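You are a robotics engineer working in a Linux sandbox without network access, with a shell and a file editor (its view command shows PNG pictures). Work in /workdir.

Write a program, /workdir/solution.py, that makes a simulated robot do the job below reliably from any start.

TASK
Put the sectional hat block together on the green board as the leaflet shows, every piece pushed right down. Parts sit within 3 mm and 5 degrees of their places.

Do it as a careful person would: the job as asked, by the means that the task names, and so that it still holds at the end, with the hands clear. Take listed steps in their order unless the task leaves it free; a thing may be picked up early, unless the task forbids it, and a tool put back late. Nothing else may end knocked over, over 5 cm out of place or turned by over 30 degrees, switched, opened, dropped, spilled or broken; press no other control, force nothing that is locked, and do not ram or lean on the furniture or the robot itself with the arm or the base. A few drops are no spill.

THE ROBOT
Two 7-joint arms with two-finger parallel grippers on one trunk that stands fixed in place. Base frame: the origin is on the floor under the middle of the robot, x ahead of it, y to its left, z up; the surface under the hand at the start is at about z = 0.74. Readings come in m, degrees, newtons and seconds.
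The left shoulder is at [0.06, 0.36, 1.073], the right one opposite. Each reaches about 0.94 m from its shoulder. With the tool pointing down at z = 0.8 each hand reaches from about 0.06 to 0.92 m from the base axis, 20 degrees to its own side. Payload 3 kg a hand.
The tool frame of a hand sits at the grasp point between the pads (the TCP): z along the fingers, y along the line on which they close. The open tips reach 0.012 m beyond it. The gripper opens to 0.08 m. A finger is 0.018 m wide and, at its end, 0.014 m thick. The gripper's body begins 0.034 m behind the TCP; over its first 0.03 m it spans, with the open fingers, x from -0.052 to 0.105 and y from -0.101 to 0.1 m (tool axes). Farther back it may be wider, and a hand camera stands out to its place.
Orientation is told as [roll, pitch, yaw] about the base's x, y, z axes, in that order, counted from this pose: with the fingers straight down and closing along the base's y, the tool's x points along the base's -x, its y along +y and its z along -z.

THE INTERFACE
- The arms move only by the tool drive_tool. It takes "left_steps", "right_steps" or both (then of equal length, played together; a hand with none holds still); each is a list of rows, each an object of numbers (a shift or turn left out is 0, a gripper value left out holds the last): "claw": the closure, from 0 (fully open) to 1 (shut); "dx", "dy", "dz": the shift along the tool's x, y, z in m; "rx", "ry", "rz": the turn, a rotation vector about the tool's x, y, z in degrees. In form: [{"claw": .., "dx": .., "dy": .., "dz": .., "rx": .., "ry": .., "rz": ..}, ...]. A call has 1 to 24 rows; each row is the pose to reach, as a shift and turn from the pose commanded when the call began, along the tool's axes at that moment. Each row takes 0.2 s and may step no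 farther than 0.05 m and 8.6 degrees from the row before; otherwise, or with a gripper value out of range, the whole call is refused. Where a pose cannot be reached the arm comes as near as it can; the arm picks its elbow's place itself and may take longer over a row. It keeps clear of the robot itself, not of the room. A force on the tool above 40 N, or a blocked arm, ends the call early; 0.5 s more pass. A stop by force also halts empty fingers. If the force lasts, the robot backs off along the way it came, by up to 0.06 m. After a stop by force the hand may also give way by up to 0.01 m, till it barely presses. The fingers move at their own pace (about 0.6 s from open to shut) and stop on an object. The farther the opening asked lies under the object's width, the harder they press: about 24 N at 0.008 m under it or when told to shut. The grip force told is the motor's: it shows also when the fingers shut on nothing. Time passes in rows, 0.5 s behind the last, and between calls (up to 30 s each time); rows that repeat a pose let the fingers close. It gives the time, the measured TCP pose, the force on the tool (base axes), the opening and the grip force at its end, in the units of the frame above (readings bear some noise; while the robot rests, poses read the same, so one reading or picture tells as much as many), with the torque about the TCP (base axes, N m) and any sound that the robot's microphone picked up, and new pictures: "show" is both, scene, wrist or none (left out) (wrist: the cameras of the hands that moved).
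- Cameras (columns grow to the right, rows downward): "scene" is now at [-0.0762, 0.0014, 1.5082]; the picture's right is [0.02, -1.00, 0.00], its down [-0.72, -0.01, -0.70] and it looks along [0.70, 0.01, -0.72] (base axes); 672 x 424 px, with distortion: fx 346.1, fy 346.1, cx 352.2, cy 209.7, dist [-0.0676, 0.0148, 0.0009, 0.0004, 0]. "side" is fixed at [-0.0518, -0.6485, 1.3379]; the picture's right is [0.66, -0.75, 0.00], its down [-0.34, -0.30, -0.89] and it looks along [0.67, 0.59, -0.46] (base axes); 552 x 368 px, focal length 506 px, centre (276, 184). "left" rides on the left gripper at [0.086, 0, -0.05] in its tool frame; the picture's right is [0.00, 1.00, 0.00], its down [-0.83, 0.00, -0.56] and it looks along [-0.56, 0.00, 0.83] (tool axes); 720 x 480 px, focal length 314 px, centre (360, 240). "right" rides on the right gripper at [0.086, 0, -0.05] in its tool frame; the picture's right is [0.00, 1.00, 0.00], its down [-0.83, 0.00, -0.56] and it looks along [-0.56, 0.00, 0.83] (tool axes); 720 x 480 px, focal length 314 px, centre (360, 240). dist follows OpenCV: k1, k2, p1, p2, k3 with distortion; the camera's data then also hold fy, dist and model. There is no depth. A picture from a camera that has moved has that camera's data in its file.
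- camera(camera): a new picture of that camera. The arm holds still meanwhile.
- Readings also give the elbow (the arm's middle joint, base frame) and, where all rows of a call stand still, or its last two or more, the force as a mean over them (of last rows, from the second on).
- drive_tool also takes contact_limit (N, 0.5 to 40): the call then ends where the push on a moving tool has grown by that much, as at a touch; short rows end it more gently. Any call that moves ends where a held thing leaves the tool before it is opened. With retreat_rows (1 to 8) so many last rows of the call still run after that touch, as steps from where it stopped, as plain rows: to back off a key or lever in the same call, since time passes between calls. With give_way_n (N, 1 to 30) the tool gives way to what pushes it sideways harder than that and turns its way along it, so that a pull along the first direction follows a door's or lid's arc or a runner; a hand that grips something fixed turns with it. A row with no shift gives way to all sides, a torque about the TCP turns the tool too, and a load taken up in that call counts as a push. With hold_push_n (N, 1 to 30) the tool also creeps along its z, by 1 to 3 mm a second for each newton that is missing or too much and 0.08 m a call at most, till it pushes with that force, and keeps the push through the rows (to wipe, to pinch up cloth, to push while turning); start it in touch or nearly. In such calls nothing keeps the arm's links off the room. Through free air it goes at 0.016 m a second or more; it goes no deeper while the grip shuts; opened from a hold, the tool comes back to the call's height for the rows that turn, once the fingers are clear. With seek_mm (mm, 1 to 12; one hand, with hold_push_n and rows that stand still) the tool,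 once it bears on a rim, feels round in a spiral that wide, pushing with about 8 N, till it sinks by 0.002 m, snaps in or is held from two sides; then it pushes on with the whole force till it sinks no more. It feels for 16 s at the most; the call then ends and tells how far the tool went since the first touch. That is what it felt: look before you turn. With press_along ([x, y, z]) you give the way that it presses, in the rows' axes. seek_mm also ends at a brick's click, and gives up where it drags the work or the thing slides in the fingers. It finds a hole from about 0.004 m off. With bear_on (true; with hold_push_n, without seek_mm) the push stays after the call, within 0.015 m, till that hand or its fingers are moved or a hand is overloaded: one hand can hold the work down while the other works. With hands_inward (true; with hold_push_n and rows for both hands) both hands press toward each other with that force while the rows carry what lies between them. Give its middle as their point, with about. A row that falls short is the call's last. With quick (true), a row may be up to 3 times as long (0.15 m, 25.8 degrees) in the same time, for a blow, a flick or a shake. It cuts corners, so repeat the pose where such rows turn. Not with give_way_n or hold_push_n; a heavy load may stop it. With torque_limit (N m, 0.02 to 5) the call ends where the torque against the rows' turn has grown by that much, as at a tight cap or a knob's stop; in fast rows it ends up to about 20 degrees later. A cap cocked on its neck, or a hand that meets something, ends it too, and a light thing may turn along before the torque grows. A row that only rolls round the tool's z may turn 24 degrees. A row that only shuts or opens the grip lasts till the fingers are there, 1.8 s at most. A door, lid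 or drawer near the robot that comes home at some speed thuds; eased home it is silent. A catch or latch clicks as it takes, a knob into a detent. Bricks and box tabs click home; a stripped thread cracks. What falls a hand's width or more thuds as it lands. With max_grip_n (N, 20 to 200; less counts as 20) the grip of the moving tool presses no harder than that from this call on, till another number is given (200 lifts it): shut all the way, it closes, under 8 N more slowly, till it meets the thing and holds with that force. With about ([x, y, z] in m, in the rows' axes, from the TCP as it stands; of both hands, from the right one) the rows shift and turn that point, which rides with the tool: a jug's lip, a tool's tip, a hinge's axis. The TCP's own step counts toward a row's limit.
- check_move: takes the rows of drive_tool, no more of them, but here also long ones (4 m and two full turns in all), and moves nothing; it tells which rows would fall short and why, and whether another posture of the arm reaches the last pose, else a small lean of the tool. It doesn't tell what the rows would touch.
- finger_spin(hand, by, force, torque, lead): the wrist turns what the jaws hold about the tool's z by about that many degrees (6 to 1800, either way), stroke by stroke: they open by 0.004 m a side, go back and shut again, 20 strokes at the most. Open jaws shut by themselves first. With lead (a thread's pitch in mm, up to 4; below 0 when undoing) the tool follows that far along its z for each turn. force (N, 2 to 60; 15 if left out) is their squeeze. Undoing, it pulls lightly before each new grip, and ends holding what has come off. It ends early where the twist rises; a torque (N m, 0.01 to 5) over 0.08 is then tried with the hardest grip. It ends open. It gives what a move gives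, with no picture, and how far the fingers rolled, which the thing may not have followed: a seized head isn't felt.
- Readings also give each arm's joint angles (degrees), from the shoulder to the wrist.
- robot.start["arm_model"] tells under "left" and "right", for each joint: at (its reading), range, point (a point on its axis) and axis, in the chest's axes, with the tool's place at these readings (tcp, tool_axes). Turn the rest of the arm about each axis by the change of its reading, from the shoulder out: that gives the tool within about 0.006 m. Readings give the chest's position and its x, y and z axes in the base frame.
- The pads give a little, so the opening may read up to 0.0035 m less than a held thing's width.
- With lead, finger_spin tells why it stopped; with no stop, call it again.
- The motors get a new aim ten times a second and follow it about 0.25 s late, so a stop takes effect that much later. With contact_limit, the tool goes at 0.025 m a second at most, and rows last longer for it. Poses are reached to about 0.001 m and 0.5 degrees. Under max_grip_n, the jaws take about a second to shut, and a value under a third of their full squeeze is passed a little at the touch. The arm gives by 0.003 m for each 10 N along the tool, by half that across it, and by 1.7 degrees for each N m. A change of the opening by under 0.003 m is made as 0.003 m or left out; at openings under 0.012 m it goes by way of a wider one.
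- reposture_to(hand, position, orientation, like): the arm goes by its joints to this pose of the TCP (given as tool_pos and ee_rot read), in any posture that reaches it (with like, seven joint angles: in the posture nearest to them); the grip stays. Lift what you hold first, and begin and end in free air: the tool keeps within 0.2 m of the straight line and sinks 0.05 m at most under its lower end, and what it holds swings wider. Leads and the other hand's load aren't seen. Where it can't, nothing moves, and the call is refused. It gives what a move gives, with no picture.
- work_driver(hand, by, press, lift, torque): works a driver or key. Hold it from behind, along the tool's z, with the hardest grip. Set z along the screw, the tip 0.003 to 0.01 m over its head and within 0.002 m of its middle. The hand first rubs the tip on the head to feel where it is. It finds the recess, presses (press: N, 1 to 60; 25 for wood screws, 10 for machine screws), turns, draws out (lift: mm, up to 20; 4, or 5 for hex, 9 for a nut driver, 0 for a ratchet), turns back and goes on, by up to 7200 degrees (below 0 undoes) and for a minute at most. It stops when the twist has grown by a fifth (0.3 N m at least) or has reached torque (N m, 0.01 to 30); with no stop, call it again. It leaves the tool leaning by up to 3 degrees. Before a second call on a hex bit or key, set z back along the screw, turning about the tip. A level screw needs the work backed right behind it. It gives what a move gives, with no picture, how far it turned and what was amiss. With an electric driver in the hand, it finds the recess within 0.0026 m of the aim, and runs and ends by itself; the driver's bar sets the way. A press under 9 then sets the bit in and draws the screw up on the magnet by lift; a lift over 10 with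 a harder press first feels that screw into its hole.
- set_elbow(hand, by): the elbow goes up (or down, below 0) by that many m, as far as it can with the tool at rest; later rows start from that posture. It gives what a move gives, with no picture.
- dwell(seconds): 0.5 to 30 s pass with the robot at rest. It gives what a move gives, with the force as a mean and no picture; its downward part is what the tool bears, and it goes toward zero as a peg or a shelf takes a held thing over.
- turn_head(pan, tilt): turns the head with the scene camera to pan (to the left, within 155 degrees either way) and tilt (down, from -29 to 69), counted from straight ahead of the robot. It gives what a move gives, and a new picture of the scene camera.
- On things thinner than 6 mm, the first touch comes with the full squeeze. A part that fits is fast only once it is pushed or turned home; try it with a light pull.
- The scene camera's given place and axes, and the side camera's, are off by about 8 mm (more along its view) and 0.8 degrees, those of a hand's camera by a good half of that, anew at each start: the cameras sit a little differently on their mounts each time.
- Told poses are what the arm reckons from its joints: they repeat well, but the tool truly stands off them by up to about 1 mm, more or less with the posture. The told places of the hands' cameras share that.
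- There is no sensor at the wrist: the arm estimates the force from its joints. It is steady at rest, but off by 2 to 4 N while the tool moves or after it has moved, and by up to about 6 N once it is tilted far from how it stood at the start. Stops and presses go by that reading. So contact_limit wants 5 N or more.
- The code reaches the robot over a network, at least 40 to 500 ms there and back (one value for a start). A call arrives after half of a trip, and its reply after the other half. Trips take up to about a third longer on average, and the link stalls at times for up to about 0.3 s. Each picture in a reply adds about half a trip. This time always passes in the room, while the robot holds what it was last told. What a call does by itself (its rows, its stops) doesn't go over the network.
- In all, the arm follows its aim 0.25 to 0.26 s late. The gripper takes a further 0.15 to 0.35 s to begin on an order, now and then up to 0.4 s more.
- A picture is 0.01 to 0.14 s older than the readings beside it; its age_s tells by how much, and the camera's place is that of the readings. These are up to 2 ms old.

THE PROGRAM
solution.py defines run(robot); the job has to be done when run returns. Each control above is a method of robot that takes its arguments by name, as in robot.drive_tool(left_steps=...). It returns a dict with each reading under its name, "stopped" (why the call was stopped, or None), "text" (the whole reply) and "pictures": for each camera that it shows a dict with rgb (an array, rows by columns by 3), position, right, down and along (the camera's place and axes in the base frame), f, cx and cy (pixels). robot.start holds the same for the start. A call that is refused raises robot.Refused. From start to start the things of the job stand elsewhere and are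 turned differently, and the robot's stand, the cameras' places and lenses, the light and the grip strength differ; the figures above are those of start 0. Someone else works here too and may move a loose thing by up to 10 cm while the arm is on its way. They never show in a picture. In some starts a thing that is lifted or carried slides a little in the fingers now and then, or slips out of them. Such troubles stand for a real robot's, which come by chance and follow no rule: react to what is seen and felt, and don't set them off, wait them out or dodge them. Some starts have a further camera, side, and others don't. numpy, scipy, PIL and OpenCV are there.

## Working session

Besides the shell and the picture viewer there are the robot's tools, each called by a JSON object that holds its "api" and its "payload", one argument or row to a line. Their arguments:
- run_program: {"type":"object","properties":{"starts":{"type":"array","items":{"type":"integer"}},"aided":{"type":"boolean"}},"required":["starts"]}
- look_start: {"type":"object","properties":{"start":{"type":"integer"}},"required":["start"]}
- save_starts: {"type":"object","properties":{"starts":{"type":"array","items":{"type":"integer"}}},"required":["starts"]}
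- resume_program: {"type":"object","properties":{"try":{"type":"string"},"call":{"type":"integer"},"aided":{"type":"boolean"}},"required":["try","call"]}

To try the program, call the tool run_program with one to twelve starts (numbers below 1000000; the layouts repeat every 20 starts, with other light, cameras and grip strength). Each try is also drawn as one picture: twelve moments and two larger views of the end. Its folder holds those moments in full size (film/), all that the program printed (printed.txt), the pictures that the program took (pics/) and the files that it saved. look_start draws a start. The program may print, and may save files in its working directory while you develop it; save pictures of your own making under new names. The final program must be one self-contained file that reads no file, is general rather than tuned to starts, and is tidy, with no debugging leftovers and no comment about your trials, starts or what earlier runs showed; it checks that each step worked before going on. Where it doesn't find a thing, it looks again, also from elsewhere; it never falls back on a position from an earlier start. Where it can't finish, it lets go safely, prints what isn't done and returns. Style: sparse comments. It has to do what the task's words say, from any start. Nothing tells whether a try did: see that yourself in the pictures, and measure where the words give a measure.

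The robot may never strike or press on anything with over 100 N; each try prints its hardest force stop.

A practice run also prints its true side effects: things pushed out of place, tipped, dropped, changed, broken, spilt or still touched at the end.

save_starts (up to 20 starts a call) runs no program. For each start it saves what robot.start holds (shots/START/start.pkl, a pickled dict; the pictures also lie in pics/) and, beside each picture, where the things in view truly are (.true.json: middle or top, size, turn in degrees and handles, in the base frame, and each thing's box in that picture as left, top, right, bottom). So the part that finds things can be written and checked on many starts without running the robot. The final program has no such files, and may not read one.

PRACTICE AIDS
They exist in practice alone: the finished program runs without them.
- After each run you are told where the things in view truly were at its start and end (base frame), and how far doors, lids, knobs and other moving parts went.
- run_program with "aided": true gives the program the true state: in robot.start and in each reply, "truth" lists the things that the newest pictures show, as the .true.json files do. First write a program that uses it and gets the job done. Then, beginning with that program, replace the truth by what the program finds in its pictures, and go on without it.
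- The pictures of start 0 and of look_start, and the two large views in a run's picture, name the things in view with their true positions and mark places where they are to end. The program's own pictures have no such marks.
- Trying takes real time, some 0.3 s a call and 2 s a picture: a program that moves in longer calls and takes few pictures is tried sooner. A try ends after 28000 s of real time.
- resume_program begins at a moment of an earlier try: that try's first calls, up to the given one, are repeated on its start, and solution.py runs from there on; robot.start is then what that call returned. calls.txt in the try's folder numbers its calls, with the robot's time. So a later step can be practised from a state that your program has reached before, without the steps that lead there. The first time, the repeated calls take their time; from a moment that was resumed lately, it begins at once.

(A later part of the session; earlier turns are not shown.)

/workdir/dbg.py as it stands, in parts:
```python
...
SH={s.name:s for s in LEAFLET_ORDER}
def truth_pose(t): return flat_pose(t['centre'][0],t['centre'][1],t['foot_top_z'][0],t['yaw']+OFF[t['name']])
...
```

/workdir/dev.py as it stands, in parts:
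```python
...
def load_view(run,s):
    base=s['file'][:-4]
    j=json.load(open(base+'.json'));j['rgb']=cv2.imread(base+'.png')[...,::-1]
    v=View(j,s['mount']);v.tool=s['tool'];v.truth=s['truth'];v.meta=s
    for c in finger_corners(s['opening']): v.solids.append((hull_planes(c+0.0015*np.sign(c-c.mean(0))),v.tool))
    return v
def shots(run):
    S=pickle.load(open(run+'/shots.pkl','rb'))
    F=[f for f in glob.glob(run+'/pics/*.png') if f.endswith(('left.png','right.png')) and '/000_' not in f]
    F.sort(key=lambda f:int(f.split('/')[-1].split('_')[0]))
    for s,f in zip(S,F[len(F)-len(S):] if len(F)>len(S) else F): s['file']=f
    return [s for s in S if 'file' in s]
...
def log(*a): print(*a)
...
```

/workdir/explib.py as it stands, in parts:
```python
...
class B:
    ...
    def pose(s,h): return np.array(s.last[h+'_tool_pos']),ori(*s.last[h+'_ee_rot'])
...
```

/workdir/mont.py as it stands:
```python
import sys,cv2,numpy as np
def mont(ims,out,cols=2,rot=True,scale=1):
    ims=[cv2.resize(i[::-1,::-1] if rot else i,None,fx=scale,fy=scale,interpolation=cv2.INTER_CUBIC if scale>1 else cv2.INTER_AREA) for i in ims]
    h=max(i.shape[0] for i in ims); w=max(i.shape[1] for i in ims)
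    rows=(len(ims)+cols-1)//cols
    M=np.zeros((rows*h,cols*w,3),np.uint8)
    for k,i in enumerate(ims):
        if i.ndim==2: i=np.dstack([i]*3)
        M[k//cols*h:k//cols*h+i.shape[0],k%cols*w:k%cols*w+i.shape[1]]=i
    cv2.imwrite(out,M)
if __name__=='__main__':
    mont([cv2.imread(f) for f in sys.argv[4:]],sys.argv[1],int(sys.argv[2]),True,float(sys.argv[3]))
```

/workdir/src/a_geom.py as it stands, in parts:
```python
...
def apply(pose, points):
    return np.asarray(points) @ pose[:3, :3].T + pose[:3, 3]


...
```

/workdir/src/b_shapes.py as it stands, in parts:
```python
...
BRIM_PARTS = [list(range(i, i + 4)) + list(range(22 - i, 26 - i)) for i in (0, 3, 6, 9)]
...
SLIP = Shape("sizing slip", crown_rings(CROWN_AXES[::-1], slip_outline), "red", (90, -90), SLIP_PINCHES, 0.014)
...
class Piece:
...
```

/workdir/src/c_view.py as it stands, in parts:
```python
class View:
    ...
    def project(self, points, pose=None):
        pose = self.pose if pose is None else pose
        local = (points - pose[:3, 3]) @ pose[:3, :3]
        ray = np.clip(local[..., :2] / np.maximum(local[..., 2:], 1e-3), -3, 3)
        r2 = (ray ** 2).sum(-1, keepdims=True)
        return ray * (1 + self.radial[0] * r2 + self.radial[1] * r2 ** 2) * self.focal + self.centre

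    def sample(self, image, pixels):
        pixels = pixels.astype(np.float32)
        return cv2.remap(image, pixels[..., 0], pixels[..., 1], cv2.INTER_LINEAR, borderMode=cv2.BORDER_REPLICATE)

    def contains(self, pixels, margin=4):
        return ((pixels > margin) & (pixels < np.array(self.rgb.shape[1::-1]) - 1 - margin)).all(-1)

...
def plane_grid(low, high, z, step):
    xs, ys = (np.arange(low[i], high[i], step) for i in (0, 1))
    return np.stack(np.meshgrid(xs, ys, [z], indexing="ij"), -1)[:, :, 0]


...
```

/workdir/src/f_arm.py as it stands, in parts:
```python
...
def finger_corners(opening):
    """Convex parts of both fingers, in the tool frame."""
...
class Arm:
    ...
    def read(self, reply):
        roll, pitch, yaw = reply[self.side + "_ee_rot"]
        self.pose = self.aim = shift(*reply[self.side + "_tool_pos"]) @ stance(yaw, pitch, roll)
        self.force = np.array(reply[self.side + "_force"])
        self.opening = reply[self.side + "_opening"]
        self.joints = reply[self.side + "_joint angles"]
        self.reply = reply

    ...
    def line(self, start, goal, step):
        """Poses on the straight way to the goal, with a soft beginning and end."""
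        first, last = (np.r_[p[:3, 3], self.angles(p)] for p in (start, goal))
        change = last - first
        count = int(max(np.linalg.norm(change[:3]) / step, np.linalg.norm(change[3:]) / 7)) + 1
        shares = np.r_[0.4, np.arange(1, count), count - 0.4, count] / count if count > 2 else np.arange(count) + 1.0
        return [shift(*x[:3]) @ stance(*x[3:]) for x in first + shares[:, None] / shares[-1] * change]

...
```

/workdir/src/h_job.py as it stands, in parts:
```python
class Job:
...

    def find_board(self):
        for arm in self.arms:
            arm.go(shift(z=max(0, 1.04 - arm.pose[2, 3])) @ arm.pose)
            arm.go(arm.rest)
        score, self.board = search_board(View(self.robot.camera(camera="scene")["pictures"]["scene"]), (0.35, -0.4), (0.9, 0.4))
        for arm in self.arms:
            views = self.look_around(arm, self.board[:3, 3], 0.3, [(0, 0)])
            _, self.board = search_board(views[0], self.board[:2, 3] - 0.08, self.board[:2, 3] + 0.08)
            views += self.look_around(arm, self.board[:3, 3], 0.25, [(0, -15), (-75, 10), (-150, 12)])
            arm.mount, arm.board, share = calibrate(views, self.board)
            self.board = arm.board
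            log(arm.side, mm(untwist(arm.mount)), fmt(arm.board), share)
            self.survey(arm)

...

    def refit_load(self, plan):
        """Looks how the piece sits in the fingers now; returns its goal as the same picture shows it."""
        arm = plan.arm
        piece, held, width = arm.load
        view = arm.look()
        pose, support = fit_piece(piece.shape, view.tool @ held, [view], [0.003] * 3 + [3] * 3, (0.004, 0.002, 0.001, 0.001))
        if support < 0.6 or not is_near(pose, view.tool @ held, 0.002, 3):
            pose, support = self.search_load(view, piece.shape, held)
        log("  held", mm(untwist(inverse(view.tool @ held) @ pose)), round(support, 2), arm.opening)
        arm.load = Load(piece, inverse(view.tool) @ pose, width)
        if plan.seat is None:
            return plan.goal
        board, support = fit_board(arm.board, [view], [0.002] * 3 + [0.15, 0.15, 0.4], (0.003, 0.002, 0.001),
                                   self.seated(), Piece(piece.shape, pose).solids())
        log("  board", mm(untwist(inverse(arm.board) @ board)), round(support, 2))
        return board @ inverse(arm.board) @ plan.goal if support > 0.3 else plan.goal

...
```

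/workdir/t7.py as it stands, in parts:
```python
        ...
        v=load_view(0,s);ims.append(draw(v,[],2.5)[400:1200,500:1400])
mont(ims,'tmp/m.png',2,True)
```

{"api": "run_program", "payload": {
  "starts": [20,22,24,26,27,29,30,33,34,35,37,39],
  "aided": true
}}

```text
start 20: the program ran to its end; ended at 90 s after 48 calls; force stops 0; side effects: none; picture: runs/015_start20/film.png
truly, at the start (base frame, m): long brim piece middle [0.616, 0.214, 0.752], turned -2.0 degrees; short brim piece middle [0.69, 0.3, 0.752], turned 90.0 degrees; crown end piece middle [0.602, -0.195, 0.777], turned -95.0 degrees; crown side piece middle [0.723, -0.164, 0.777], turned -88.0 degrees; sizing slip middle [0.64, -0.362, 0.782], turned -90.0 degrees; long brim piece middle [0.69, 0.38, 0.752], turned 0.0 degrees; short brim piece middle [0.713, 0.47, 0.752], turned 95.0 degrees; crown end piece middle [0.628, -0.292, 0.777], turned -81.0 degrees; crown side piece middle [0.769, -0.34, 0.777], turned -111.0 degrees; sizing slip middle [0.64, -0.398, 0.782], turned -90.0 degrees; crown wedge middle [0.656, -0.471, 0.777], turned 7.0 degrees; slip holder middle [0.64, -0.38, 0.751], turned -90.0 degrees
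truly, at the end (base frame, m): long brim piece middle [0.616, 0.214, 0.752], turned -2.0 degrees; short brim piece middle [0.69, 0.3, 0.752], turned 90.0 degrees; crown end piece middle [0.602, -0.195, 0.777], turned -95.0 degrees; crown side piece middle [0.723, -0.164, 0.777], turned -88.0 degrees; sizing slip middle [0.64, -0.362, 0.782], turned -90.0 degrees; long brim piece middle [0.69, 0.38, 0.752], turned 0.0 degrees; short brim piece middle [0.713, 0.47, 0.752], turned 95.0 degrees; crown end piece middle [0.628, -0.292, 0.777], turned -81.0 degrees; crown side piece middle [0.769, -0.34, 0.777], turned -111.0 degrees; sizing slip middle [0.64, -0.398, 0.782], turned -90.0 degrees; crown wedge middle [0.656, -0.471, 0.777], turned 7.0 degrees; yellow felt flower middle [0.605, 0.58, 0.746], turned -67.0 degrees; slip holder middle [0.64, -0.38, 0.751], turned -90.0 degrees; red felt flower middle [0.605, 0.665, 0.746], turned -90.0 degrees; blue felt flower middle [0.69, 0.58, 0.746], turned -21.0 degrees

start 22: the program ran to its end; ended at 91 s after 51 calls; force stops 0; side effects: none; picture: runs/015_start22/film.png
truly, at the start (base frame, m): long brim piece middle [0.632, 0.058, 0.752], turned 0.0 degrees; short brim piece middle [0.685, 0.138, 0.752], turned 90.0 degrees; crown end piece middle [0.559, -0.337, 0.777], turned -91.0 degrees; crown side piece middle [0.695, -0.323, 0.777], turned -86.0 degrees; sizing slip middle [0.594, -0.535, 0.782], turned -111.0 degrees; long brim piece middle [0.643, 0.232, 0.752], turned 2.0 degrees; short brim piece middle [0.613, 0.324, 0.752], turned 84.0 degrees; crown end piece middle [0.584, -0.433, 0.777], turned -77.0 degrees; crown side piece middle [0.717, -0.595, 0.777], turned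 -153.0 degrees; sizing slip middle [0.582, -0.569, 0.782], turned -111.0 degrees; crown wedge middle [0.702, -0.425, 0.777], turned -100.0 degrees; slip holder middle [0.588, -0.552, 0.751], turned -111.0 degrees; leaflet middle [0.883, 0.085, 0.873], turned -90.0 degrees
truly, at the end (base frame, m): long brim piece middle [0.632, 0.058, 0.752], turned 0.0 degrees; short brim piece middle [0.685, 0.138, 0.752], turned 90.0 degrees; crown end piece middle [0.559, -0.337, 0.777], turned -91.0 degrees; crown side piece middle [0.695, -0.323, 0.777], turned -86.0 degrees; sizing slip middle [0.594, -0.535, 0.782], turned -111.0 degrees; long brim piece middle [0.643, 0.232, 0.752], turned 2.0 degrees; short brim piece middle [0.613, 0.324, 0.752], turned 84.0 degrees; crown end piece middle [0.584, -0.433, 0.777], turned -77.0 degrees; crown side piece middle [0.717, -0.595, 0.777], turned -153.0 degrees; sizing slip middle [0.582, -0.569, 0.782], turned -111.0 degrees; crown wedge middle [0.702, -0.425, 0.777], turned -100.0 degrees; red felt flower middle [0.555, 0.515, 0.746], turned -90.0 degrees; yellow felt flower middle [0.555, 0.43, 0.746], turned -67.0 degrees; slip holder middle [0.588, -0.552, 0.751], turned -111.0 degrees; pink felt flower middle [0.64, 0.515, 0.746], turned -44.0 degrees; blue felt flower middle [0.64, 0.43, 0.746], turned -21.0 degrees

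start 24: the program ran to its end; ended at 107 s after 48 calls; force stops 0; side effects: none; picture: runs/015_start24/film.png
truly, at the start (base frame, m): long brim piece middle [0.609, 0.163, 0.752], turned 0.0 degrees; short brim piece middle [0.59, 0.25, 0.752], turned 90.0 degrees; crown end piece middle [0.515, -0.246, 0.777], turned -92.0 degrees; crown side piece middle [0.662, -0.228, 0.777], turned -105.0 degrees; sizing slip middle [0.542, -0.437, 0.782], turned -114.0 degrees; long brim piece middle [0.586, 0.342, 0.752], turned 2.0 degrees; short brim piece middle [0.621, 0.431, 0.752], turned 87.0 degrees; crown end piece middle [0.524, -0.329, 0.777], turned -96.0 degrees; crown side piece middle [0.671, -0.445, 0.777], turned -91.0 degrees; sizing slip middle [0.527, -0.47, 0.782], turned -114.0 degrees; crown wedge middle [0.662, -0.365, 0.777], turned 16.0 degrees; slip holder middle [0.534, -0.454, 0.751], turned -114.0 degrees; leaflet middle [0.835, 0.17, 0.873], turned -86.0 degrees; leaflet middle [0.826, -0.32, 0.873], turned 90.0 degrees
truly, at the end (base frame, m): long brim piece middle [0.609, 0.163, 0.752], turned 0.0 degrees; short brim piece middle [0.59, 0.25, 0.752], turned 90.0 degrees; crown end piece middle [0.515, -0.246, 0.777], turned -92.0 degrees; crown side piece middle [0.662, -0.228, 0.777], turned -105.0 degrees; sizing slip middle [0.542, -0.437, 0.782], turned -114.0 degrees; long brim piece middle [0.586, 0.342, 0.752], turned 2.0 degrees; short brim piece middle [0.621, 0.431, 0.752], turned 87.0 degrees; crown end piece middle [0.524, -0.329, 0.777], turned -96.0 degrees; crown side piece middle [0.671, -0.445, 0.777], turned -91.0 degrees; sizing slip middle [0.527, -0.47, 0.782], turned -114.0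 degrees; crown wedge middle [0.662, -0.365, 0.777], turned 16.0 degrees; yellow felt flower middle [0.505, 0.53, 0.746], turned -67.0 degrees; slip holder middle [0.534, -0.454, 0.751], turned -114.0 degrees; red felt flower middle [0.505, 0.615, 0.746], turned -90.0 degrees; blue felt flower middle [0.59, 0.53, 0.746], turned -21.0 degrees; pink felt flower middle [0.59, 0.615, 0.746], turned -44.0 degrees

start 26: the program ran to its end; ended at 91 s after 49 calls; force stops 0; side effects: none; picture: runs/015_start26/film.png
truly, at the start (base frame, m): long brim piece middle [0.64, 0.27, 0.752], turned 0.0 degrees; short brim piece middle [0.64, 0.35, 0.752], turned 90.0 degrees; crown end piece middle [0.61, -0.143, 0.777], turned -94.0 degrees; crown side piece middle [0.732, -0.151, 0.777], turned -39.0 degrees; sizing slip middle [0.566, -0.324, 0.782], turned -95.0 degrees; long brim piece middle [0.651, 0.465, 0.752], turned 10.0 degrees; short brim piece middle [0.449, 0.44, 0.752], turned -94.0 degrees; crown end piece middle [0.5, -0.237, 0.777], turned -77.0 degrees; crown side piece middle [0.642, -0.263, 0.777], turned -100.0 degrees; sizing slip middle [0.563, -0.36, 0.782], turned -95.0 degrees; crown wedge middle [0.618, -0.427, 0.777], turned -172.0 degrees; leaflet middle [0.882, 0.278, 0.873], turned -86.0 degrees; slip holder middle [0.564, -0.342, 0.751], turned -95.0 degrees; leaflet middle [0.876, -0.22, 0.873], turned 90.0 degrees
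truly, at the end (base frame, m): long brim piece middle [0.64, 0.27, 0.752], turned 0.0 degrees; short brim piece middle [0.64, 0.35, 0.752], turned 90.0 degrees; crown end piece middle [0.61, -0.143, 0.777], turned -94.0 degrees; crown side piece middle [0.732, -0.151, 0.777], turned -39.0 degrees; sizing slip middle [0.566, -0.324, 0.782], turned -95.0 degrees; long brim piece middle [0.651, 0.465, 0.752], turned 10.0 degrees; short brim piece middle [0.449, 0.44, 0.752], turned -94.0 degrees; crown end piece middle [0.5, -0.237, 0.777], turned -77.0 degrees; crown side piece middle [0.642, -0.263, 0.777], turned -100.0 degrees; sizing slip middle [0.563, -0.36, 0.782], turned -95.0 degrees; crown wedge middle [0.618, -0.427, 0.777], turned -172.0 degrees; slip holder middle [0.564, -0.342, 0.751], turned -95.0 degrees; yellow felt flower middle [0.555, 0.63, 0.746], turned -67.0 degrees; red felt flower middle [0.555, 0.715, 0.746], turned -90.0 degrees; blue felt flower middle [0.64, 0.63, 0.746], turned -21.0 degrees

start 27: the program ran to its end; ended at 91 s after 49 calls; force stops 0; side effects: none; picture: runs/015_start27/film.png
truly, at the start (base frame, m): long brim piece middle [0.678, 0.215, 0.752], turned -2.0 degrees; short brim piece middle [0.69, 0.3, 0.752], turned 90.0 degrees; crown end piece middle [0.554, -0.147, 0.777], turned 64.0 degrees; crown side piece middle [0.736, -0.164, 0.777], turned -96.0 degrees; sizing slip middle [0.591, -0.374, 0.782], turned -61.0 degrees; long brim piece middle [0.69, 0.38, 0.752], turned 0.0 degrees; short brim piece middle [0.646, 0.481, 0.752], turned 105.0 degrees; crown end piece middle [0.66, -0.261, 0.777], turned -93.0 degrees; crown side piece middle [0.746, -0.395, 0.777], turned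 11.0 degrees; sizing slip middle [0.608, -0.405, 0.782], turned -61.0 degrees; crown wedge middle [0.783, -0.242, 0.777], turned -90.0 degrees; slip holder middle [0.599, -0.39, 0.751], turned -61.0 degrees; leaflet middle [0.933, 0.189, 0.873], turned -86.0 degrees; yellow felt flower middle [0.605, 0.58, 0.746], turned -67.0 degrees; blue felt flower middle [0.69, 0.58, 0.746], turned -21.0 degrees; gilt press button middle [0.77, 0.555, 0.747], turned -90.0 degrees
truly, at the end (base frame, m): long brim piece middle [0.678, 0.215, 0.752], turned -2.0 degrees; short brim piece middle [0.69, 0.3, 0.752], turned 90.0 degrees; crown end piece middle [0.554, -0.147, 0.777], turned 64.0 degrees; crown side piece middle [0.736, -0.164, 0.777], turned -96.0 degrees; sizing slip middle [0.591, -0.374, 0.782], turned -61.0 degrees; long brim piece middle [0.69, 0.38, 0.752], turned 0.0 degrees; short brim piece middle [0.646, 0.481, 0.752], turned 105.0 degrees; crown end piece middle [0.66, -0.261, 0.777], turned -93.0 degrees; crown side piece middle [0.746, -0.395, 0.777], turned 11.0 degrees; sizing slip middle [0.608, -0.405, 0.782], turned -61.0 degrees; crown wedge middle [0.783, -0.242, 0.777], turned -90.0 degrees; slip holder middle [0.599, -0.39, 0.751], turned -61.0 degrees; yellow felt flower middle [0.605, 0.58, 0.746], turned -67.0 degrees; blue felt flower middle [0.69, 0.58, 0.746], turned -21.0 degrees

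start 29: the program ran to its end; ended at 87 s after 49 calls; force stops 0; side effects: none; picture: runs/015_start29/film.png
truly, at the start (base frame, m): long brim piece middle [0.657, 0.263, 0.752], turned 174.0 degrees; short brim piece middle [0.69, 0.35, 0.752], turned 90.0 degrees; crown end piece middle [0.643, -0.126, 0.777], turned -94.0 degrees; crown side piece middle [0.762, -0.12, 0.777], turned -80.0 degrees; sizing slip middle [0.654, -0.362, 0.782], turned -66.0 degrees; long brim piece middle [0.69, 0.43, 0.752], turned 0.0 degrees; short brim piece middle [0.636, 0.523, 0.752], turned 96.0 degrees; crown end piece middle [0.615, -0.236, 0.777], turned -77.0 degrees; crown side piece middle [0.76, -0.287, 0.777], turned -92.0 degrees; sizing slip middle [0.669, -0.395, 0.782], turned -66.0 degrees; crown wedge middle [0.749, -0.207, 0.777], turned 24.0 degrees; slip holder middle [0.662, -0.378, 0.751], turned -66.0 degrees; leaflet middle [0.926, -0.22, 0.873], turned 90.0 degrees
truly, at the end (base frame, m): long brim piece middle [0.657, 0.263, 0.752], turned 174.0 degrees; short brim piece middle [0.69, 0.35, 0.752], turned 90.0 degrees; crown end piece middle [0.643, -0.126, 0.777], turned -94.0 degrees; crown side piece middle [0.762, -0.12, 0.777], turned -80.0 degrees; sizing slip middle [0.654, -0.362, 0.782], turned -66.0 degrees; long brim piece middle [0.69, 0.43, 0.752], turned 0.0 degrees; short brim piece middle [0.636, 0.523, 0.752], turned 96.0 degrees; crown end piece middle [0.615, -0.236, 0.777], turned -77.0 degrees; crown side piece middle [0.76, -0.287, 0.777], turned -92.0 degrees; sizing slip middle [0.669, -0.395, 0.782], turned -66.0 degrees; crown wedge middle [0.749, -0.207, 0.777], turned 24.0 degrees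; yellow felt flower middle [0.605, 0.63, 0.746], turned -67.0 degrees; slip holder middle [0.662, -0.378, 0.751], turned -66.0 degrees; red felt flower middle [0.605, 0.715, 0.746], turned -90.0 degrees

start 30: the program ran to its end; ended at 86 s after 50 calls; force stops 0; side effects: none; picture: runs/015_start30/film.png
truly, at the start (base frame, m): long brim piece middle [0.648, 0.064, 0.752], turned 1.0 degrees; short brim piece middle [0.64, 0.15, 0.752], turned 90.0 degrees; crown end piece middle [0.533, -0.335, 0.777], turned -80.0 degrees; crown side piece middle [0.719, -0.349, 0.777], turned -103.0 degrees; sizing slip middle [0.502, -0.526, 0.782], turned -68.0 degrees; long brim piece middle [0.609, 0.243, 0.752], turned 2.0 degrees; short brim piece middle [0.586, 0.334, 0.752], turned -88.0 degrees; crown end piece middle [0.629, -0.427, 0.777], turned -86.0 degrees; crown side piece middle [0.68, -0.507, 0.777], turned -69.0 degrees; sizing slip middle [0.515, -0.559, 0.782], turned -68.0 degrees; crown wedge middle [0.716, -0.596, 0.777], turned 87.0 degrees; slip holder middle [0.509, -0.542, 0.751], turned -68.0 degrees
truly, at the end (base frame, m): long brim piece middle [0.648, 0.064, 0.752], turned 1.0 degrees; short brim piece middle [0.64, 0.15, 0.752], turned 90.0 degrees; crown end piece middle [0.533, -0.335, 0.777], turned -80.0 degrees; crown side piece middle [0.719, -0.349, 0.777], turned -103.0 degrees; sizing slip middle [0.502, -0.526, 0.782], turned -68.0 degrees; long brim piece middle [0.609, 0.243, 0.752], turned 2.0 degrees; short brim piece middle [0.586, 0.334, 0.752], turned -88.0 degrees; crown end piece middle [0.629, -0.427, 0.777], turned -86.0 degrees; crown side piece middle [0.68, -0.507, 0.777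], turned -69.0 degrees; sizing slip middle [0.515, -0.559, 0.782], turned -68.0 degrees; crown wedge middle [0.716, -0.596, 0.777], turned 87.0 degrees; slip holder middle [0.509, -0.542, 0.751], turned -68.0 degrees; red felt flower middle [0.555, 0.515, 0.746], turned -90.0 degrees; yellow felt flower middle [0.555, 0.43, 0.746], turned -67.0 degrees; pink felt flower middle [0.64, 0.515, 0.746], turned -44.0 degrees; blue felt flower middle [0.64, 0.43, 0.746], turned -21.0 degrees

start 33: the program ran to its end; ended at 91 s after 49 calls; force stops 0; side effects: none; picture: runs/015_start33/film.png
truly, at the start (base frame, m): long brim piece middle [0.647, 0.214, 0.752], turned 4.0 degrees; short brim piece middle [0.69, 0.3, 0.752], turned 90.0 degrees; crown end piece middle [0.61, -0.18, 0.777], turned -89.0 degrees; crown side piece middle [0.771, -0.182, 0.777], turned -59.0 degrees; sizing slip middle [0.66, -0.376, 0.782], turned -117.0 degrees; long brim piece middle [0.69, 0.38, 0.752], turned 0.0 degrees; short brim piece middle [0.651, 0.478, 0.752], turned 81.0 degrees; crown end piece middle [0.625, -0.263, 0.777], turned 85.0 degrees; crown side piece middle [0.782, -0.423, 0.777], turned -15.0 degrees; sizing slip middle [0.644, -0.408, 0.782], turned -117.0 degrees; crown wedge middle [0.775, -0.275, 0.777], turned 26.0 degrees; slip holder middle [0.652, -0.392, 0.751], turned -117.0 degrees; leaflet middle [0.926, -0.27, 0.873], turned 90.0 degrees
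truly, at the end (base frame, m): long brim piece middle [0.647, 0.214, 0.752], turned 4.0 degrees; short brim piece middle [0.69, 0.3, 0.752], turned 90.0 degrees; crown end piece middle [0.61, -0.18, 0.777], turned -89.0 degrees; crown side piece middle [0.771, -0.182, 0.777], turned -59.0 degrees; sizing slip middle [0.66, -0.376, 0.782], turned -117.0 degrees; long brim piece middle [0.69, 0.38, 0.752], turned 0.0 degrees; short brim piece middle [0.651, 0.478, 0.752], turned 81.0 degrees; crown end piece middle [0.625, -0.263, 0.777], turned 85.0 degrees; crown side piece middle [0.782, -0.423, 0.777], turned -15.0 degrees; sizing slip middle [0.644, -0.408, 0.782], turned -117.0 degrees; crown wedge middle [0.775, -0.275, 0.777], turned 26.0 degrees; yellow felt flower middle [0.605, 0.58, 0.746], turned -67.0 degrees; slip holder middle [0.652, -0.392, 0.751], turned -117.0 degrees; red felt flower middle [0.605, 0.665, 0.746], turned -90.0 degrees; blue felt flower middle [0.69, 0.58, 0.746], turned -21.0 degrees

start 34: the program ran to its end; ended at 84 s after 48 calls; force stops 0; side effects: none; picture: runs/015_start34/film.png
truly, at the start (base frame, m): long brim piece middle [0.571, 0.11, 0.752], turned 0.0 degrees; short brim piece middle [0.59, 0.2, 0.752], turned 90.0 degrees; crown end piece middle [0.538, -0.292, 0.777], turned -98.0 degrees; crown side piece middle [0.662, -0.263, 0.777], turned -88.0 degrees; sizing slip middle [0.435, -0.483, 0.782], turned -101.0 degrees; long brim piece middle [0.59, 0.28, 0.752], turned 0.0 degrees; short brim piece middle [0.553, 0.381, 0.752], turned -83.0 degrees; crown end piece middle [0.52, -0.401, 0.777], turned -91.0 degrees; crown side piece middle [0.588, -0.472, 0.777], turned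 -92.0 degrees; sizing slip middle [0.428, -0.518, 0.782], turned -101.0 degrees; crown wedge middle [0.644, -0.396, 0.777], turned 36.0 degrees; slip holder middle [0.431, -0.501, 0.751], turned -101.0 degrees; leaflet middle [0.826, -0.37, 0.873], turned 90.0 degrees
truly, at the end (base frame, m): long brim piece middle [0.571, 0.11, 0.752], turned 0.0 degrees; short brim piece middle [0.59, 0.2, 0.752], turned 90.0 degrees; crown end piece middle [0.538, -0.292, 0.777], turned -98.0 degrees; crown side piece middle [0.662, -0.263, 0.777], turned -88.0 degrees; sizing slip middle [0.435, -0.483, 0.782], turned -101.0 degrees; long brim piece middle [0.59, 0.28, 0.752], turned 0.0 degrees; short brim piece middle [0.553, 0.381, 0.752], turned -83.0 degrees; crown end piece middle [0.52, -0.401, 0.777], turned -91.0 degrees; crown side piece middle [0.588, -0.472, 0.777], turned -92.0 degrees; sizing slip middle [0.428, -0.518, 0.782], turned -101.0 degrees; crown wedge middle [0.644, -0.396, 0.777], turned 36.0 degrees; slip holder middle [0.431, -0.501, 0.751], turned -101.0 degrees; yellow felt flower middle [0.505, 0.48, 0.746], turned -67.0 degrees; red felt flower middle [0.505, 0.565, 0.746], turned -90.0 degrees; blue felt flower middle [0.59, 0.48, 0.746], turned -21.0 degrees; pink felt flower middle [0.59, 0.565, 0.746], turned -44.0 degrees

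start 35: the program ran to its end; ended at 99 s after 49 calls; force stops 0; side effects: none; picture: runs/015_start35/film.png
truly, at the start (base frame, m): long brim piece middle [0.733, 0.213, 0.752], turned -2.0 degrees; short brim piece middle [0.74, 0.3, 0.752], turned 90.0 degrees; crown end piece middle [0.639, -0.178, 0.777], turned -111.0 degrees; crown side piece middle [0.789, -0.177, 0.777], turned -71.0 degrees; sizing slip middle [0.715, -0.402, 0.782], turned -67.0 degrees; long brim piece middle [0.74, 0.38, 0.752], turned 0.0 degrees; short brim piece middle [0.637, 0.478, 0.752], turned 81.0 degrees; crown end piece middle [0.64, -0.287, 0.777], turned -91.0 degrees; crown side piece middle [0.825, -0.355, 0.777], turned -90.0 degrees; sizing slip middle [0.729, -0.435, 0.782], turned -67.0 degrees; crown wedge middle [0.757, -0.287, 0.777], turned -73.0 degrees
truly, at the end (base frame, m): long brim piece middle [0.733, 0.213, 0.752], turned -2.0 degrees; short brim piece middle [0.74, 0.3, 0.752], turned 90.0 degrees; crown end piece middle [0.639, -0.178, 0.777], turned -111.0 degrees; crown side piece middle [0.789, -0.177, 0.777], turned -71.0 degrees; sizing slip middle [0.715, -0.402, 0.782], turned -67.0 degrees; long brim piece middle [0.74, 0.38, 0.752], turned 0.0 degrees; short brim piece middle [0.637, 0.478, 0.752], turned 81.0 degrees; crown end piece middle [0.64, -0.287, 0.777], turned -91.0 degrees; crown side piece middle [0.825, -0.355, 0.777], turned -90.0 degrees; sizing slip middle [0.729, -0.435, 0.782], turned -67.0 degrees; crown wedge middle [0.757, -0.287, 0.777], turned -73.0 degrees; yellow felt flower middle [0.655, 0.58, 0.746], turned -67.0 degrees; red felt flower middle [0.655, 0.665, 0.746], turned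 -90.0 degrees

start 37: the program ran to its end; ended at 98 s after 48 calls; force stops 0; side effects: none; picture: runs/015_start37/film.png
truly, at the start (base frame, m): long brim piece middle [0.686, 0.167, 0.752], turned 2.0 degrees; short brim piece middle [0.69, 0.25, 0.752], turned 90.0 degrees; crown end piece middle [0.597, -0.239, 0.777], turned -99.0 degrees; crown side piece middle [0.724, -0.246, 0.777], turned -73.0 degrees; sizing slip middle [0.64, -0.412, 0.782], turned -90.0 degrees; long brim piece middle [0.69, 0.33, 0.752], turned 0.0 degrees; short brim piece middle [0.668, 0.425, 0.752], turned 81.0 degrees; crown end piece middle [0.624, -0.337, 0.777], turned -99.0 degrees; crown side piece middle [0.768, -0.398, 0.777], turned -87.0 degrees; sizing slip middle [0.64, -0.448, 0.782], turned -90.0 degrees; crown wedge middle [0.505, -0.486, 0.777], turned 72.0 degrees; slip holder middle [0.64, -0.43, 0.751], turned -90.0 degrees; leaflet middle [0.925, 0.194, 0.873], turned -86.0 degrees
truly, at the end (base frame, m): long brim piece middle [0.686, 0.167, 0.752], turned 2.0 degrees; short brim piece middle [0.69, 0.25, 0.752], turned 90.0 degrees; crown end piece middle [0.597, -0.239, 0.777], turned -99.0 degrees; crown side piece middle [0.724, -0.246, 0.777], turned -73.0 degrees; sizing slip middle [0.64, -0.412, 0.782], turned -90.0 degrees; long brim piece middle [0.69, 0.33, 0.752], turned 0.0 degrees; short brim piece middle [0.668, 0.425, 0.752], turned 81.0 degrees; crown end piece middle [0.624, -0.337, 0.777], turned -99.0 degrees; crown side piece middle [0.768, -0.398, 0.777], turned -87.0 degrees; sizing slip middle [0.64, -0.448, 0.782], turned -90.0 degrees; crown wedge middle [0.505, -0.486, 0.777], turned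 72.0 degrees; yellow felt flower middle [0.605, 0.53, 0.746], turned -67.0 degrees; slip holder middle [0.64, -0.43, 0.751], turned -90.0 degrees; red felt flower middle [0.605, 0.615, 0.746], turned -90.0 degrees; blue felt flower middle [0.69, 0.53, 0.746], turned -21.0 degrees

start 39: the program ran to its end; ended at 100 s after 48 calls; force stops 0; side effects: none; picture: runs/015_start39/film.png
truly, at the start (base frame, m): long brim piece middle [0.698, 0.112, 0.752], turned -1.0 degrees; short brim piece middle [0.69, 0.2, 0.752], turned 90.0 degrees; crown end piece middle [0.52, -0.275, 0.777], turned -103.0 degrees; crown side piece middle [0.694, -0.338, 0.777], turned -96.0 degrees; sizing slip middle [0.615, -0.468, 0.782], turned -82.0 degrees; long brim piece middle [0.69, 0.28, 0.752], turned 0.0 degrees; short brim piece middle [0.592, 0.382, 0.752], turned 103.0 degrees; crown end piece middle [0.571, -0.384, 0.777], turned -100.0 degrees; crown side piece middle [0.664, -0.577, 0.777], turned -76.0 degrees; sizing slip middle [0.62, -0.504, 0.782], turned -82.0 degrees; crown wedge middle [0.792, -0.326, 0.777], turned 93.0 degrees; slip holder middle [0.618, -0.486, 0.751], turned -82.0 degrees
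truly, at the end (base frame, m): long brim piece middle [0.698, 0.112, 0.752], turned -1.0 degrees; short brim piece middle [0.69, 0.2, 0.752], turned 90.0 degrees; crown end piece middle [0.52, -0.275, 0.777], turned -103.0 degrees; crown side piece middle [0.694, -0.338, 0.777], turned -96.0 degrees; sizing slip middle [0.615, -0.468, 0.782], turned -82.0 degrees; long brim piece middle [0.69, 0.28, 0.752], turned 0.0 degrees; short brim piece middle [0.592, 0.382, 0.752], turned 103.0 degrees; crown end piece middle [0.571, -0.384, 0.777], turned -100.0 degrees; crown side piece middle [0.664, -0.577, 0.777], turned -76.0 degrees; sizing slip middle [0.62, -0.504, 0.782], turned -82.0 degrees; crown wedge middle [0.792, -0.326, 0.777], turned 93.0 degrees; yellow felt flower middle [0.605, 0.48, 0.746], turned -67.0 degrees; slip holder middle [0.618, -0.486, 0.751], turned -82.0 degrees; red felt flower middle [0.605, 0.565, 0.746], turned -90.0 degrees; blue felt flower middle [0.69, 0.48, 0.746], turned -21.0 degrees; pink felt flower middle [0.69, 0.565, 0.746], turned -44.0 degrees
```

```bash
cd /workdir
cat >> dev.py <<'E'
def all_truth(S):
    T={}
    for s in S:
        for t in s['truth'] or []:
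            if t['name'] in SH and not any(t['name']==u['name'] and np.linalg.norm(np.subtract(t['centre'],u['centre']))<.01 for u in T.values()): T[len(T)]=t
    return [Piece(SH[t['name']],truth_pose(t)) for t in T.values()]
def label_image(v,pieces):
    L=np.full(v.rgb.shape[:2],255,np.uint8)
    for k in np.argsort([-np.linalg.norm(p.pose[:3,3]-v.pose[:3,3]) for p in pieces]):
        p=pieces[k]
        if ((p.pose[:3,3]-v.pose[:3,3])@v.pose[:3,2])<.05: continue
        for part in (BRIM_PARTS if len(p.shape.solids)>1 else [slice(None)]):
            px=v.project(apply(p.pose,p.shape.rings[:,part].reshape(-1,3)))
            cv2.fillConvexPoly(L,cv2.convexHull(px.round().astype(np.int32)),int(k))
    for c in finger_corners(v.meta['opening']):
        px=v.project(apply(v.tool,c+.003*np.sign(c-c.mean(0))));cv2.fillConvexPoly(L,cv2.convexHull(px.round().astype(np.int32)),254)
    return L
E
cat > t8.py <<'E'
exec(open('dev.py').read())
runs=sorted(glob.glob('runs/015_*'))+sorted(glob.glob('runs/014_*'))
ims=[]
for r in runs:
    S=[s for s in shots(r) if s['tag']=='survey'][:12 if '015' in r else 8];P=all_truth(S)
    for side in ('left','right'):
        C={k:[] for k in ('light','dark','red','table')}
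        for s in S:
            if s['side']!=side: continue
            v=load_view(0,s);L=label_image(v,P);im=cv2.blur(v.rgb,(3,3))
            for k,p in enumerate(P):
                m=cv2.erode((L==k).astype(np.uint8),np.ones((5,5)))>0
                C[p.shape.wood].append(im[m][::7])
            g=plane_grid(s['board'][:2,3]+[-.2,-.45],s['board'][:2,3]+[.1,.45],.74,.004).reshape(-1,3);g=g[abs(g[:,1]-s['board'][1,3])>.17]
            px=v.project(g);px=px[v.contains(px)].round().astype(int);m=cv2.erode((L==255).astype(np.uint8),np.ones((7,7)))[px[:,1],px[:,0]]>0
            C['table'].append(im[px[m,1],px[m,0]])
        C={k:np.vstack(c) for k,c in C.items()}
        ref=np.median(C['table'],0)
        im=np.full((260,300,3),255,np.uint8)
        for k,col in (('table',(0,160,0)),('light',(0,180,220)),('dark',(90,50,20)),('red',(0,0,255))):
            l=np.log(C[k]+15)-np.log(ref+15);a=l[:,0]-l[:,1];b=l[:,1]-l[:,2];y=l.mean(1)
            sel=np.random.permutation(len(a))[:2500]
            for u,w in zip(((a[sel]+.2)*220).astype(int),(90-y[sel]*100).astype(int)):
                if 0<=u<300 and 0<=w<260: im[w,u]=col
        for t in np.arange(0,1.2,.2): cv2.line(im,(int((t+.2)*220),250),(int((t+.2)*220),260),(0,0,0))
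        cv2.line(im,(0,90),(300,90),(200,200,200));cv2.line(im,(44,0),(44,260),(200,200,200))
        cv2.putText(im,r[10:]+side[0]+str(ref.astype(int)),(60,12),0,.4,(0,0,0));ims.append(im)
        print(r[10:],side[0],ref.astype(int),*[k+str(np.percentile(-np.diff(np.log(C[k]+15)-np.log(ref+15)),[5,50,95],axis=0).T.round(2).tolist()) for k in (C if len(C['red'])>2000 else ('light','dark'))]) if r[-1] in '045' else 0
mont(ims,'tmp/m.png',6,False)
E
python t8.py
```

```text
tart20 l [ 99 100  89] light[[0.1, 0.11, 0.2], [0.07, 0.09, 0.18]] dark[[0.27, 0.35, 0.39], [0.05, 0.13, 0.17]]
tart20 r [68 66 56] light[[0.08, 0.11, 0.2], [0.04, 0.08, 0.16]] dark[[0.17, 0.35, 0.5], [-0.04, 0.1, 0.15]] red[[0.31, 0.63, 0.86], [-0.08, 0.07, 0.18]] table[[-0.03, -0.0, 0.08], [-0.04, -0.01, 0.12]]
tart24 l [162 170 154] light[[0.05, 0.07, 0.19], [-0.03, 0.02, 0.2]] dark[[0.23, 0.34, 0.38], [0.05, 0.14, 0.18]]
tart24 r [106 106  91] light[[0.03, 0.1, 0.22], [-0.0, 0.03, 0.19]] dark[[0.22, 0.38, 0.45], [0.05, 0.18, 0.28]] red[[0.34, 0.62, 0.84], [-0.02, 0.11, 0.24]] table[[-0.02, 0.0, 0.06], [-0.03, -0.0, 0.13]]
tart30 l [162 176 168] light[[0.07, 0.07, 0.2], [-0.04, -0.02, 0.19]] dark[[0.21, 0.35, 0.39], [0.03, 0.13, 0.17]]
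tart30 r [84 87 83] light[[0.09, 0.11, 0.21], [0.04, 0.07, 0.2]] dark[[0.12, 0.29, 0.42], [-0.04, 0.08, 0.21]] red[[0.3, 0.64, 0.81], [0.01, 0.12, 0.2]] table[[-0.02, -0.0, 0.06], [-0.02, -0.0, 0.1]]
tart34 l [104 110  96] light[[0.1, 0.11, 0.18], [0.04, 0.07, 0.15]] dark[[0.23, 0.34, 0.38], [0.03, 0.12, 0.16]]
tart34 r [70 71 59] light[[0.09, 0.11, 0.19], [0.04, 0.07, 0.16]] dark[[0.18, 0.35, 0.42], [0.01, 0.13, 0.19]] red[[0.33, 0.63, 0.83], [-0.09, 0.09, 0.19]] table[[-0.02, -0.0, 0.05], [-0.02, 0.0, 0.12]]
tart35 l [132 144 141] light[[0.11, 0.12, 0.18], [0.03, 0.05, 0.21]] dark[[0.21, 0.32, 0.36], [0.04, 0.13, 0.18]]
tart35 r [ 97 105 101] light[[0.08, 0.1, 0.18], [0.01, 0.04, 0.17]] dark[[0.21, 0.34, 0.39], [0.07, 0.13, 0.21]] red[[0.35, 0.66, 0.78], [0.03, 0.12, 0.18]] table[[-0.02, -0.01, 0.03], [-0.03, -0.0, 0.06]]
tart4 l [131 139 128] light[[0.09, 0.1, 0.18], [0.02, 0.03, 0.18]] dark[[0.26, 0.34, 0.37], [0.09, 0.14, 0.18]]
tart4 r [ 98 104  95] light[[0.09, 0.11, 0.2], [0.01, 0.03, 0.17]] dark[[0.26, 0.39, 0.42], [0.1, 0.19, 0.25]] red[[0.32, 0.6, 0.79], [0.01, 0.11, 0.21]] table[[-0.02, -0.0, 0.04], [-0.02, -0.01, 0.08]]
tart5 l [79 82 74] light[[0.13, 0.15, 0.21], [0.09, 0.11, 0.22]] dark[[0.24, 0.34, 0.4], [0.03, 0.12, 0.19]]
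tart5 r [54 54 48] light[[0.14, 0.15, 0.2], [0.1, 0.12, 0.17]] dark[[0.16, 0.38, 0.47], [-0.0, 0.2, 0.25]] red[[0.2, 0.64, 0.84], [-0.05, 0.06, 0.23]] table[[-0.01, 0.0, 0.05], [-0.02, 0.0, 0.09]]
```

View /workdir/tmp/m.png

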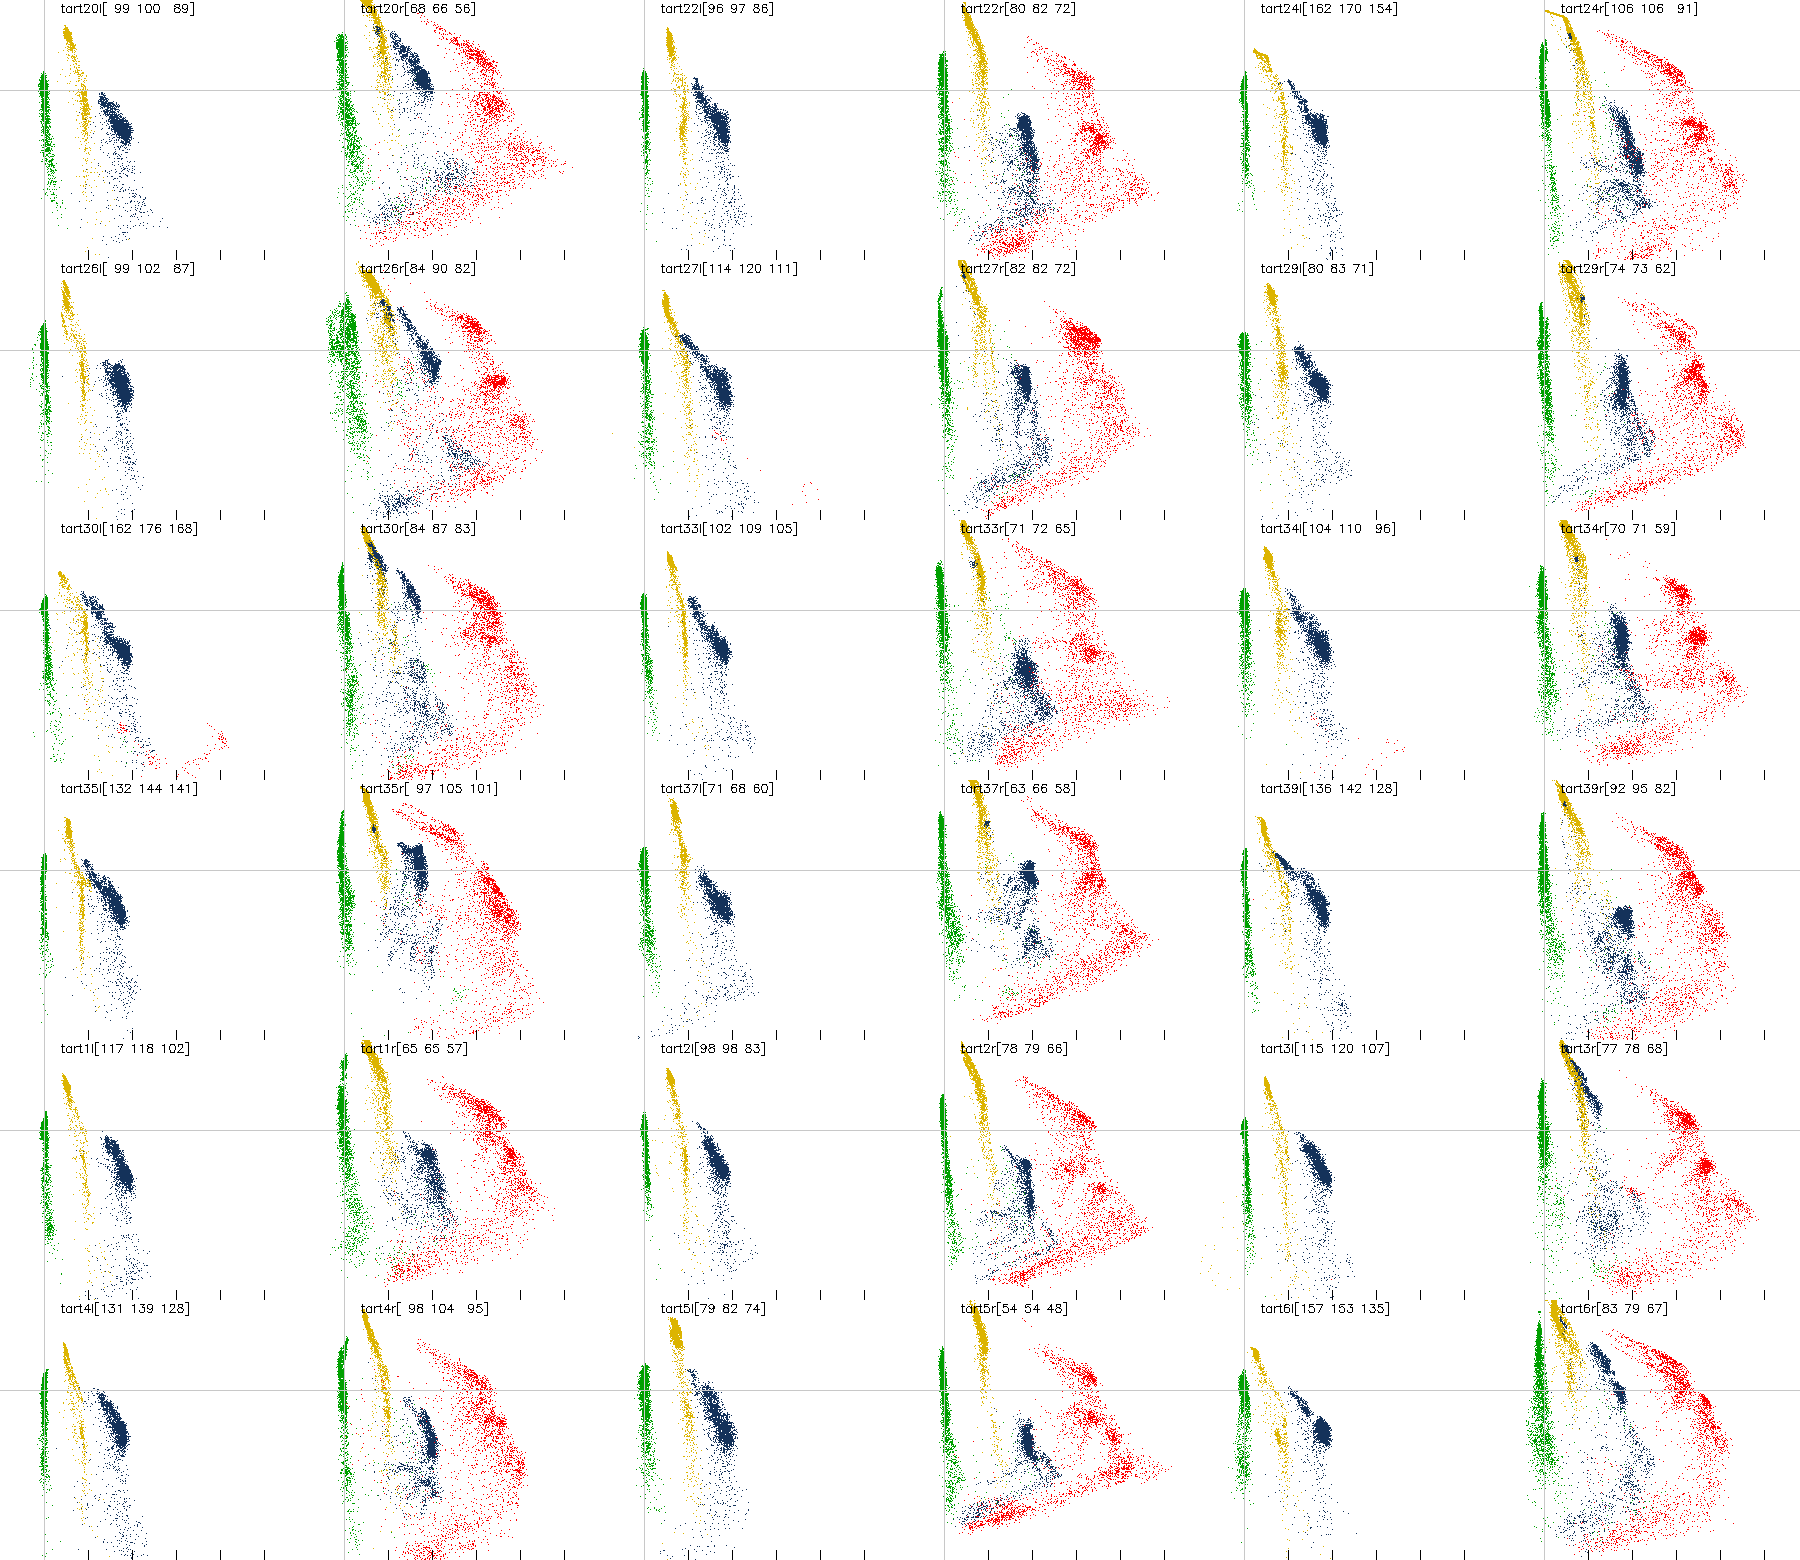

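```bash
cd /workdir; cat > t9.py <<'E'
exec(open('dev.py').read())
runs=sorted(glob.glob('runs/015_*'))+sorted(glob.glob('runs/014_*'))
C={k:[] for k in ('light','dark','red','table','other')}
for r in runs:
    A=shots(r);ref={}
    for s in A:
        if s['tag'] not in('survey','pick','refit_load','find_board') or not s['truth']: continue
        v=load_view(0,s)
        if s['tag']=='find_board':
            if s['side'] not in ref:
                b=[q['board'] for q in A if q['side']==s['side'] and q['board'] is not None][0]
                g=apply(b,plane_grid((-.22,-.14),(-.14,.14),-.018,.005));px=v.project(g);c=v.sample(v.rgb,px)[v.contains(px)]
                ref[s['side']]=np.median(c/c[:,1:2],0)
            continue
        P=all_truth([q for q in A if q['tag']=='survey'][:12] if s['tag']=='survey' and '015' in r else [s])
        if s['tag']=='refit_load': P=[p for p in P if p.pose[2,3]<.76]+[Piece(SH[s['load'][0]],v.tool@s['load'][1])]
        L=label_image(v,P);im=cv2.blur(v.rgb,(3,3))/ref[s['side']]
        for k,p in enumerate(P):
            if p.shape is SLIP or 1:
                m=cv2.erode((L==k).astype(np.uint8),np.ones((7,7)))>0
                c=im[m];C[p.shape.wood].append(c[np.random.permutation(len(c))[:200]])
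        c=im[cv2.erode((L==255).astype(np.uint8),np.ones((9,9)))>0];C['other'].append(c[np.random.permutation(len(c))[:600]])
C={k:np.vstack(c) for k,c in C.items() if c};pickle.dump(C,open('tmp/colours.pkl','wb'))
ims=[]
for yy in (0,1):
  for k,c in C.items():
    l=np.log(c+15);a=l[:,0]-l[:,1] if yy==0 else l[:,1]-l[:,2]
    H=np.histogram2d(c[:,0],a,[np.arange(0,257,2),np.arange(-.3,1.1,.01)])[0]
    im=cv2.applyColorMap((255*np.log1p(H)/np.log1p(H.max())).astype(np.uint8)[::-1],cv2.COLORMAP_INFERNO);im=cv2.resize(im,None,fx=3,fy=3,interpolation=0)
    for t in np.arange(0,1.1,.2): x=int((t+.3)*300);im[::4,x]=255
    for t in (50,100,150,200): im[int((256-t)*1.5),::4]=255
    cv2.putText(im,k,(300,20),0,.7,(255,255,255));ims.append(im)
mont(ims,'tmp/m.png',4,False)
E
python t9.py
```

```text
numpy/_core/fromnumeric.py:3860: RuntimeWarning: Mean of empty slice.
  return _methods._mean(a, axis=axis, dtype=dtype,
numpy/_core/_methods.py:136: RuntimeWarning: invalid value encountered in divide
  ret = um.true_divide(
/workdir/t9.py:29: RuntimeWarning: invalid value encountered in divide
  im=cv2.applyColorMap((255*np.log1p(H)/np.log1p(H.max())).astype(np.uint8)[::-1],cv2.COLORMAP_INFERNO);im=cv2.resize(im,None,fx=3,fy=3,interpolation=0)
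/workdir/t9.py:29: RuntimeWarning: invalid value encountered in cast
  im=cv2.applyColorMap((255*np.log1p(H)/np.log1p(H.max())).astype(np.uint8)[::-1],cv2.COLORMAP_INFERNO);im=cv2.resize(im,None,fx=3,fy=3,interpolation=0)
```

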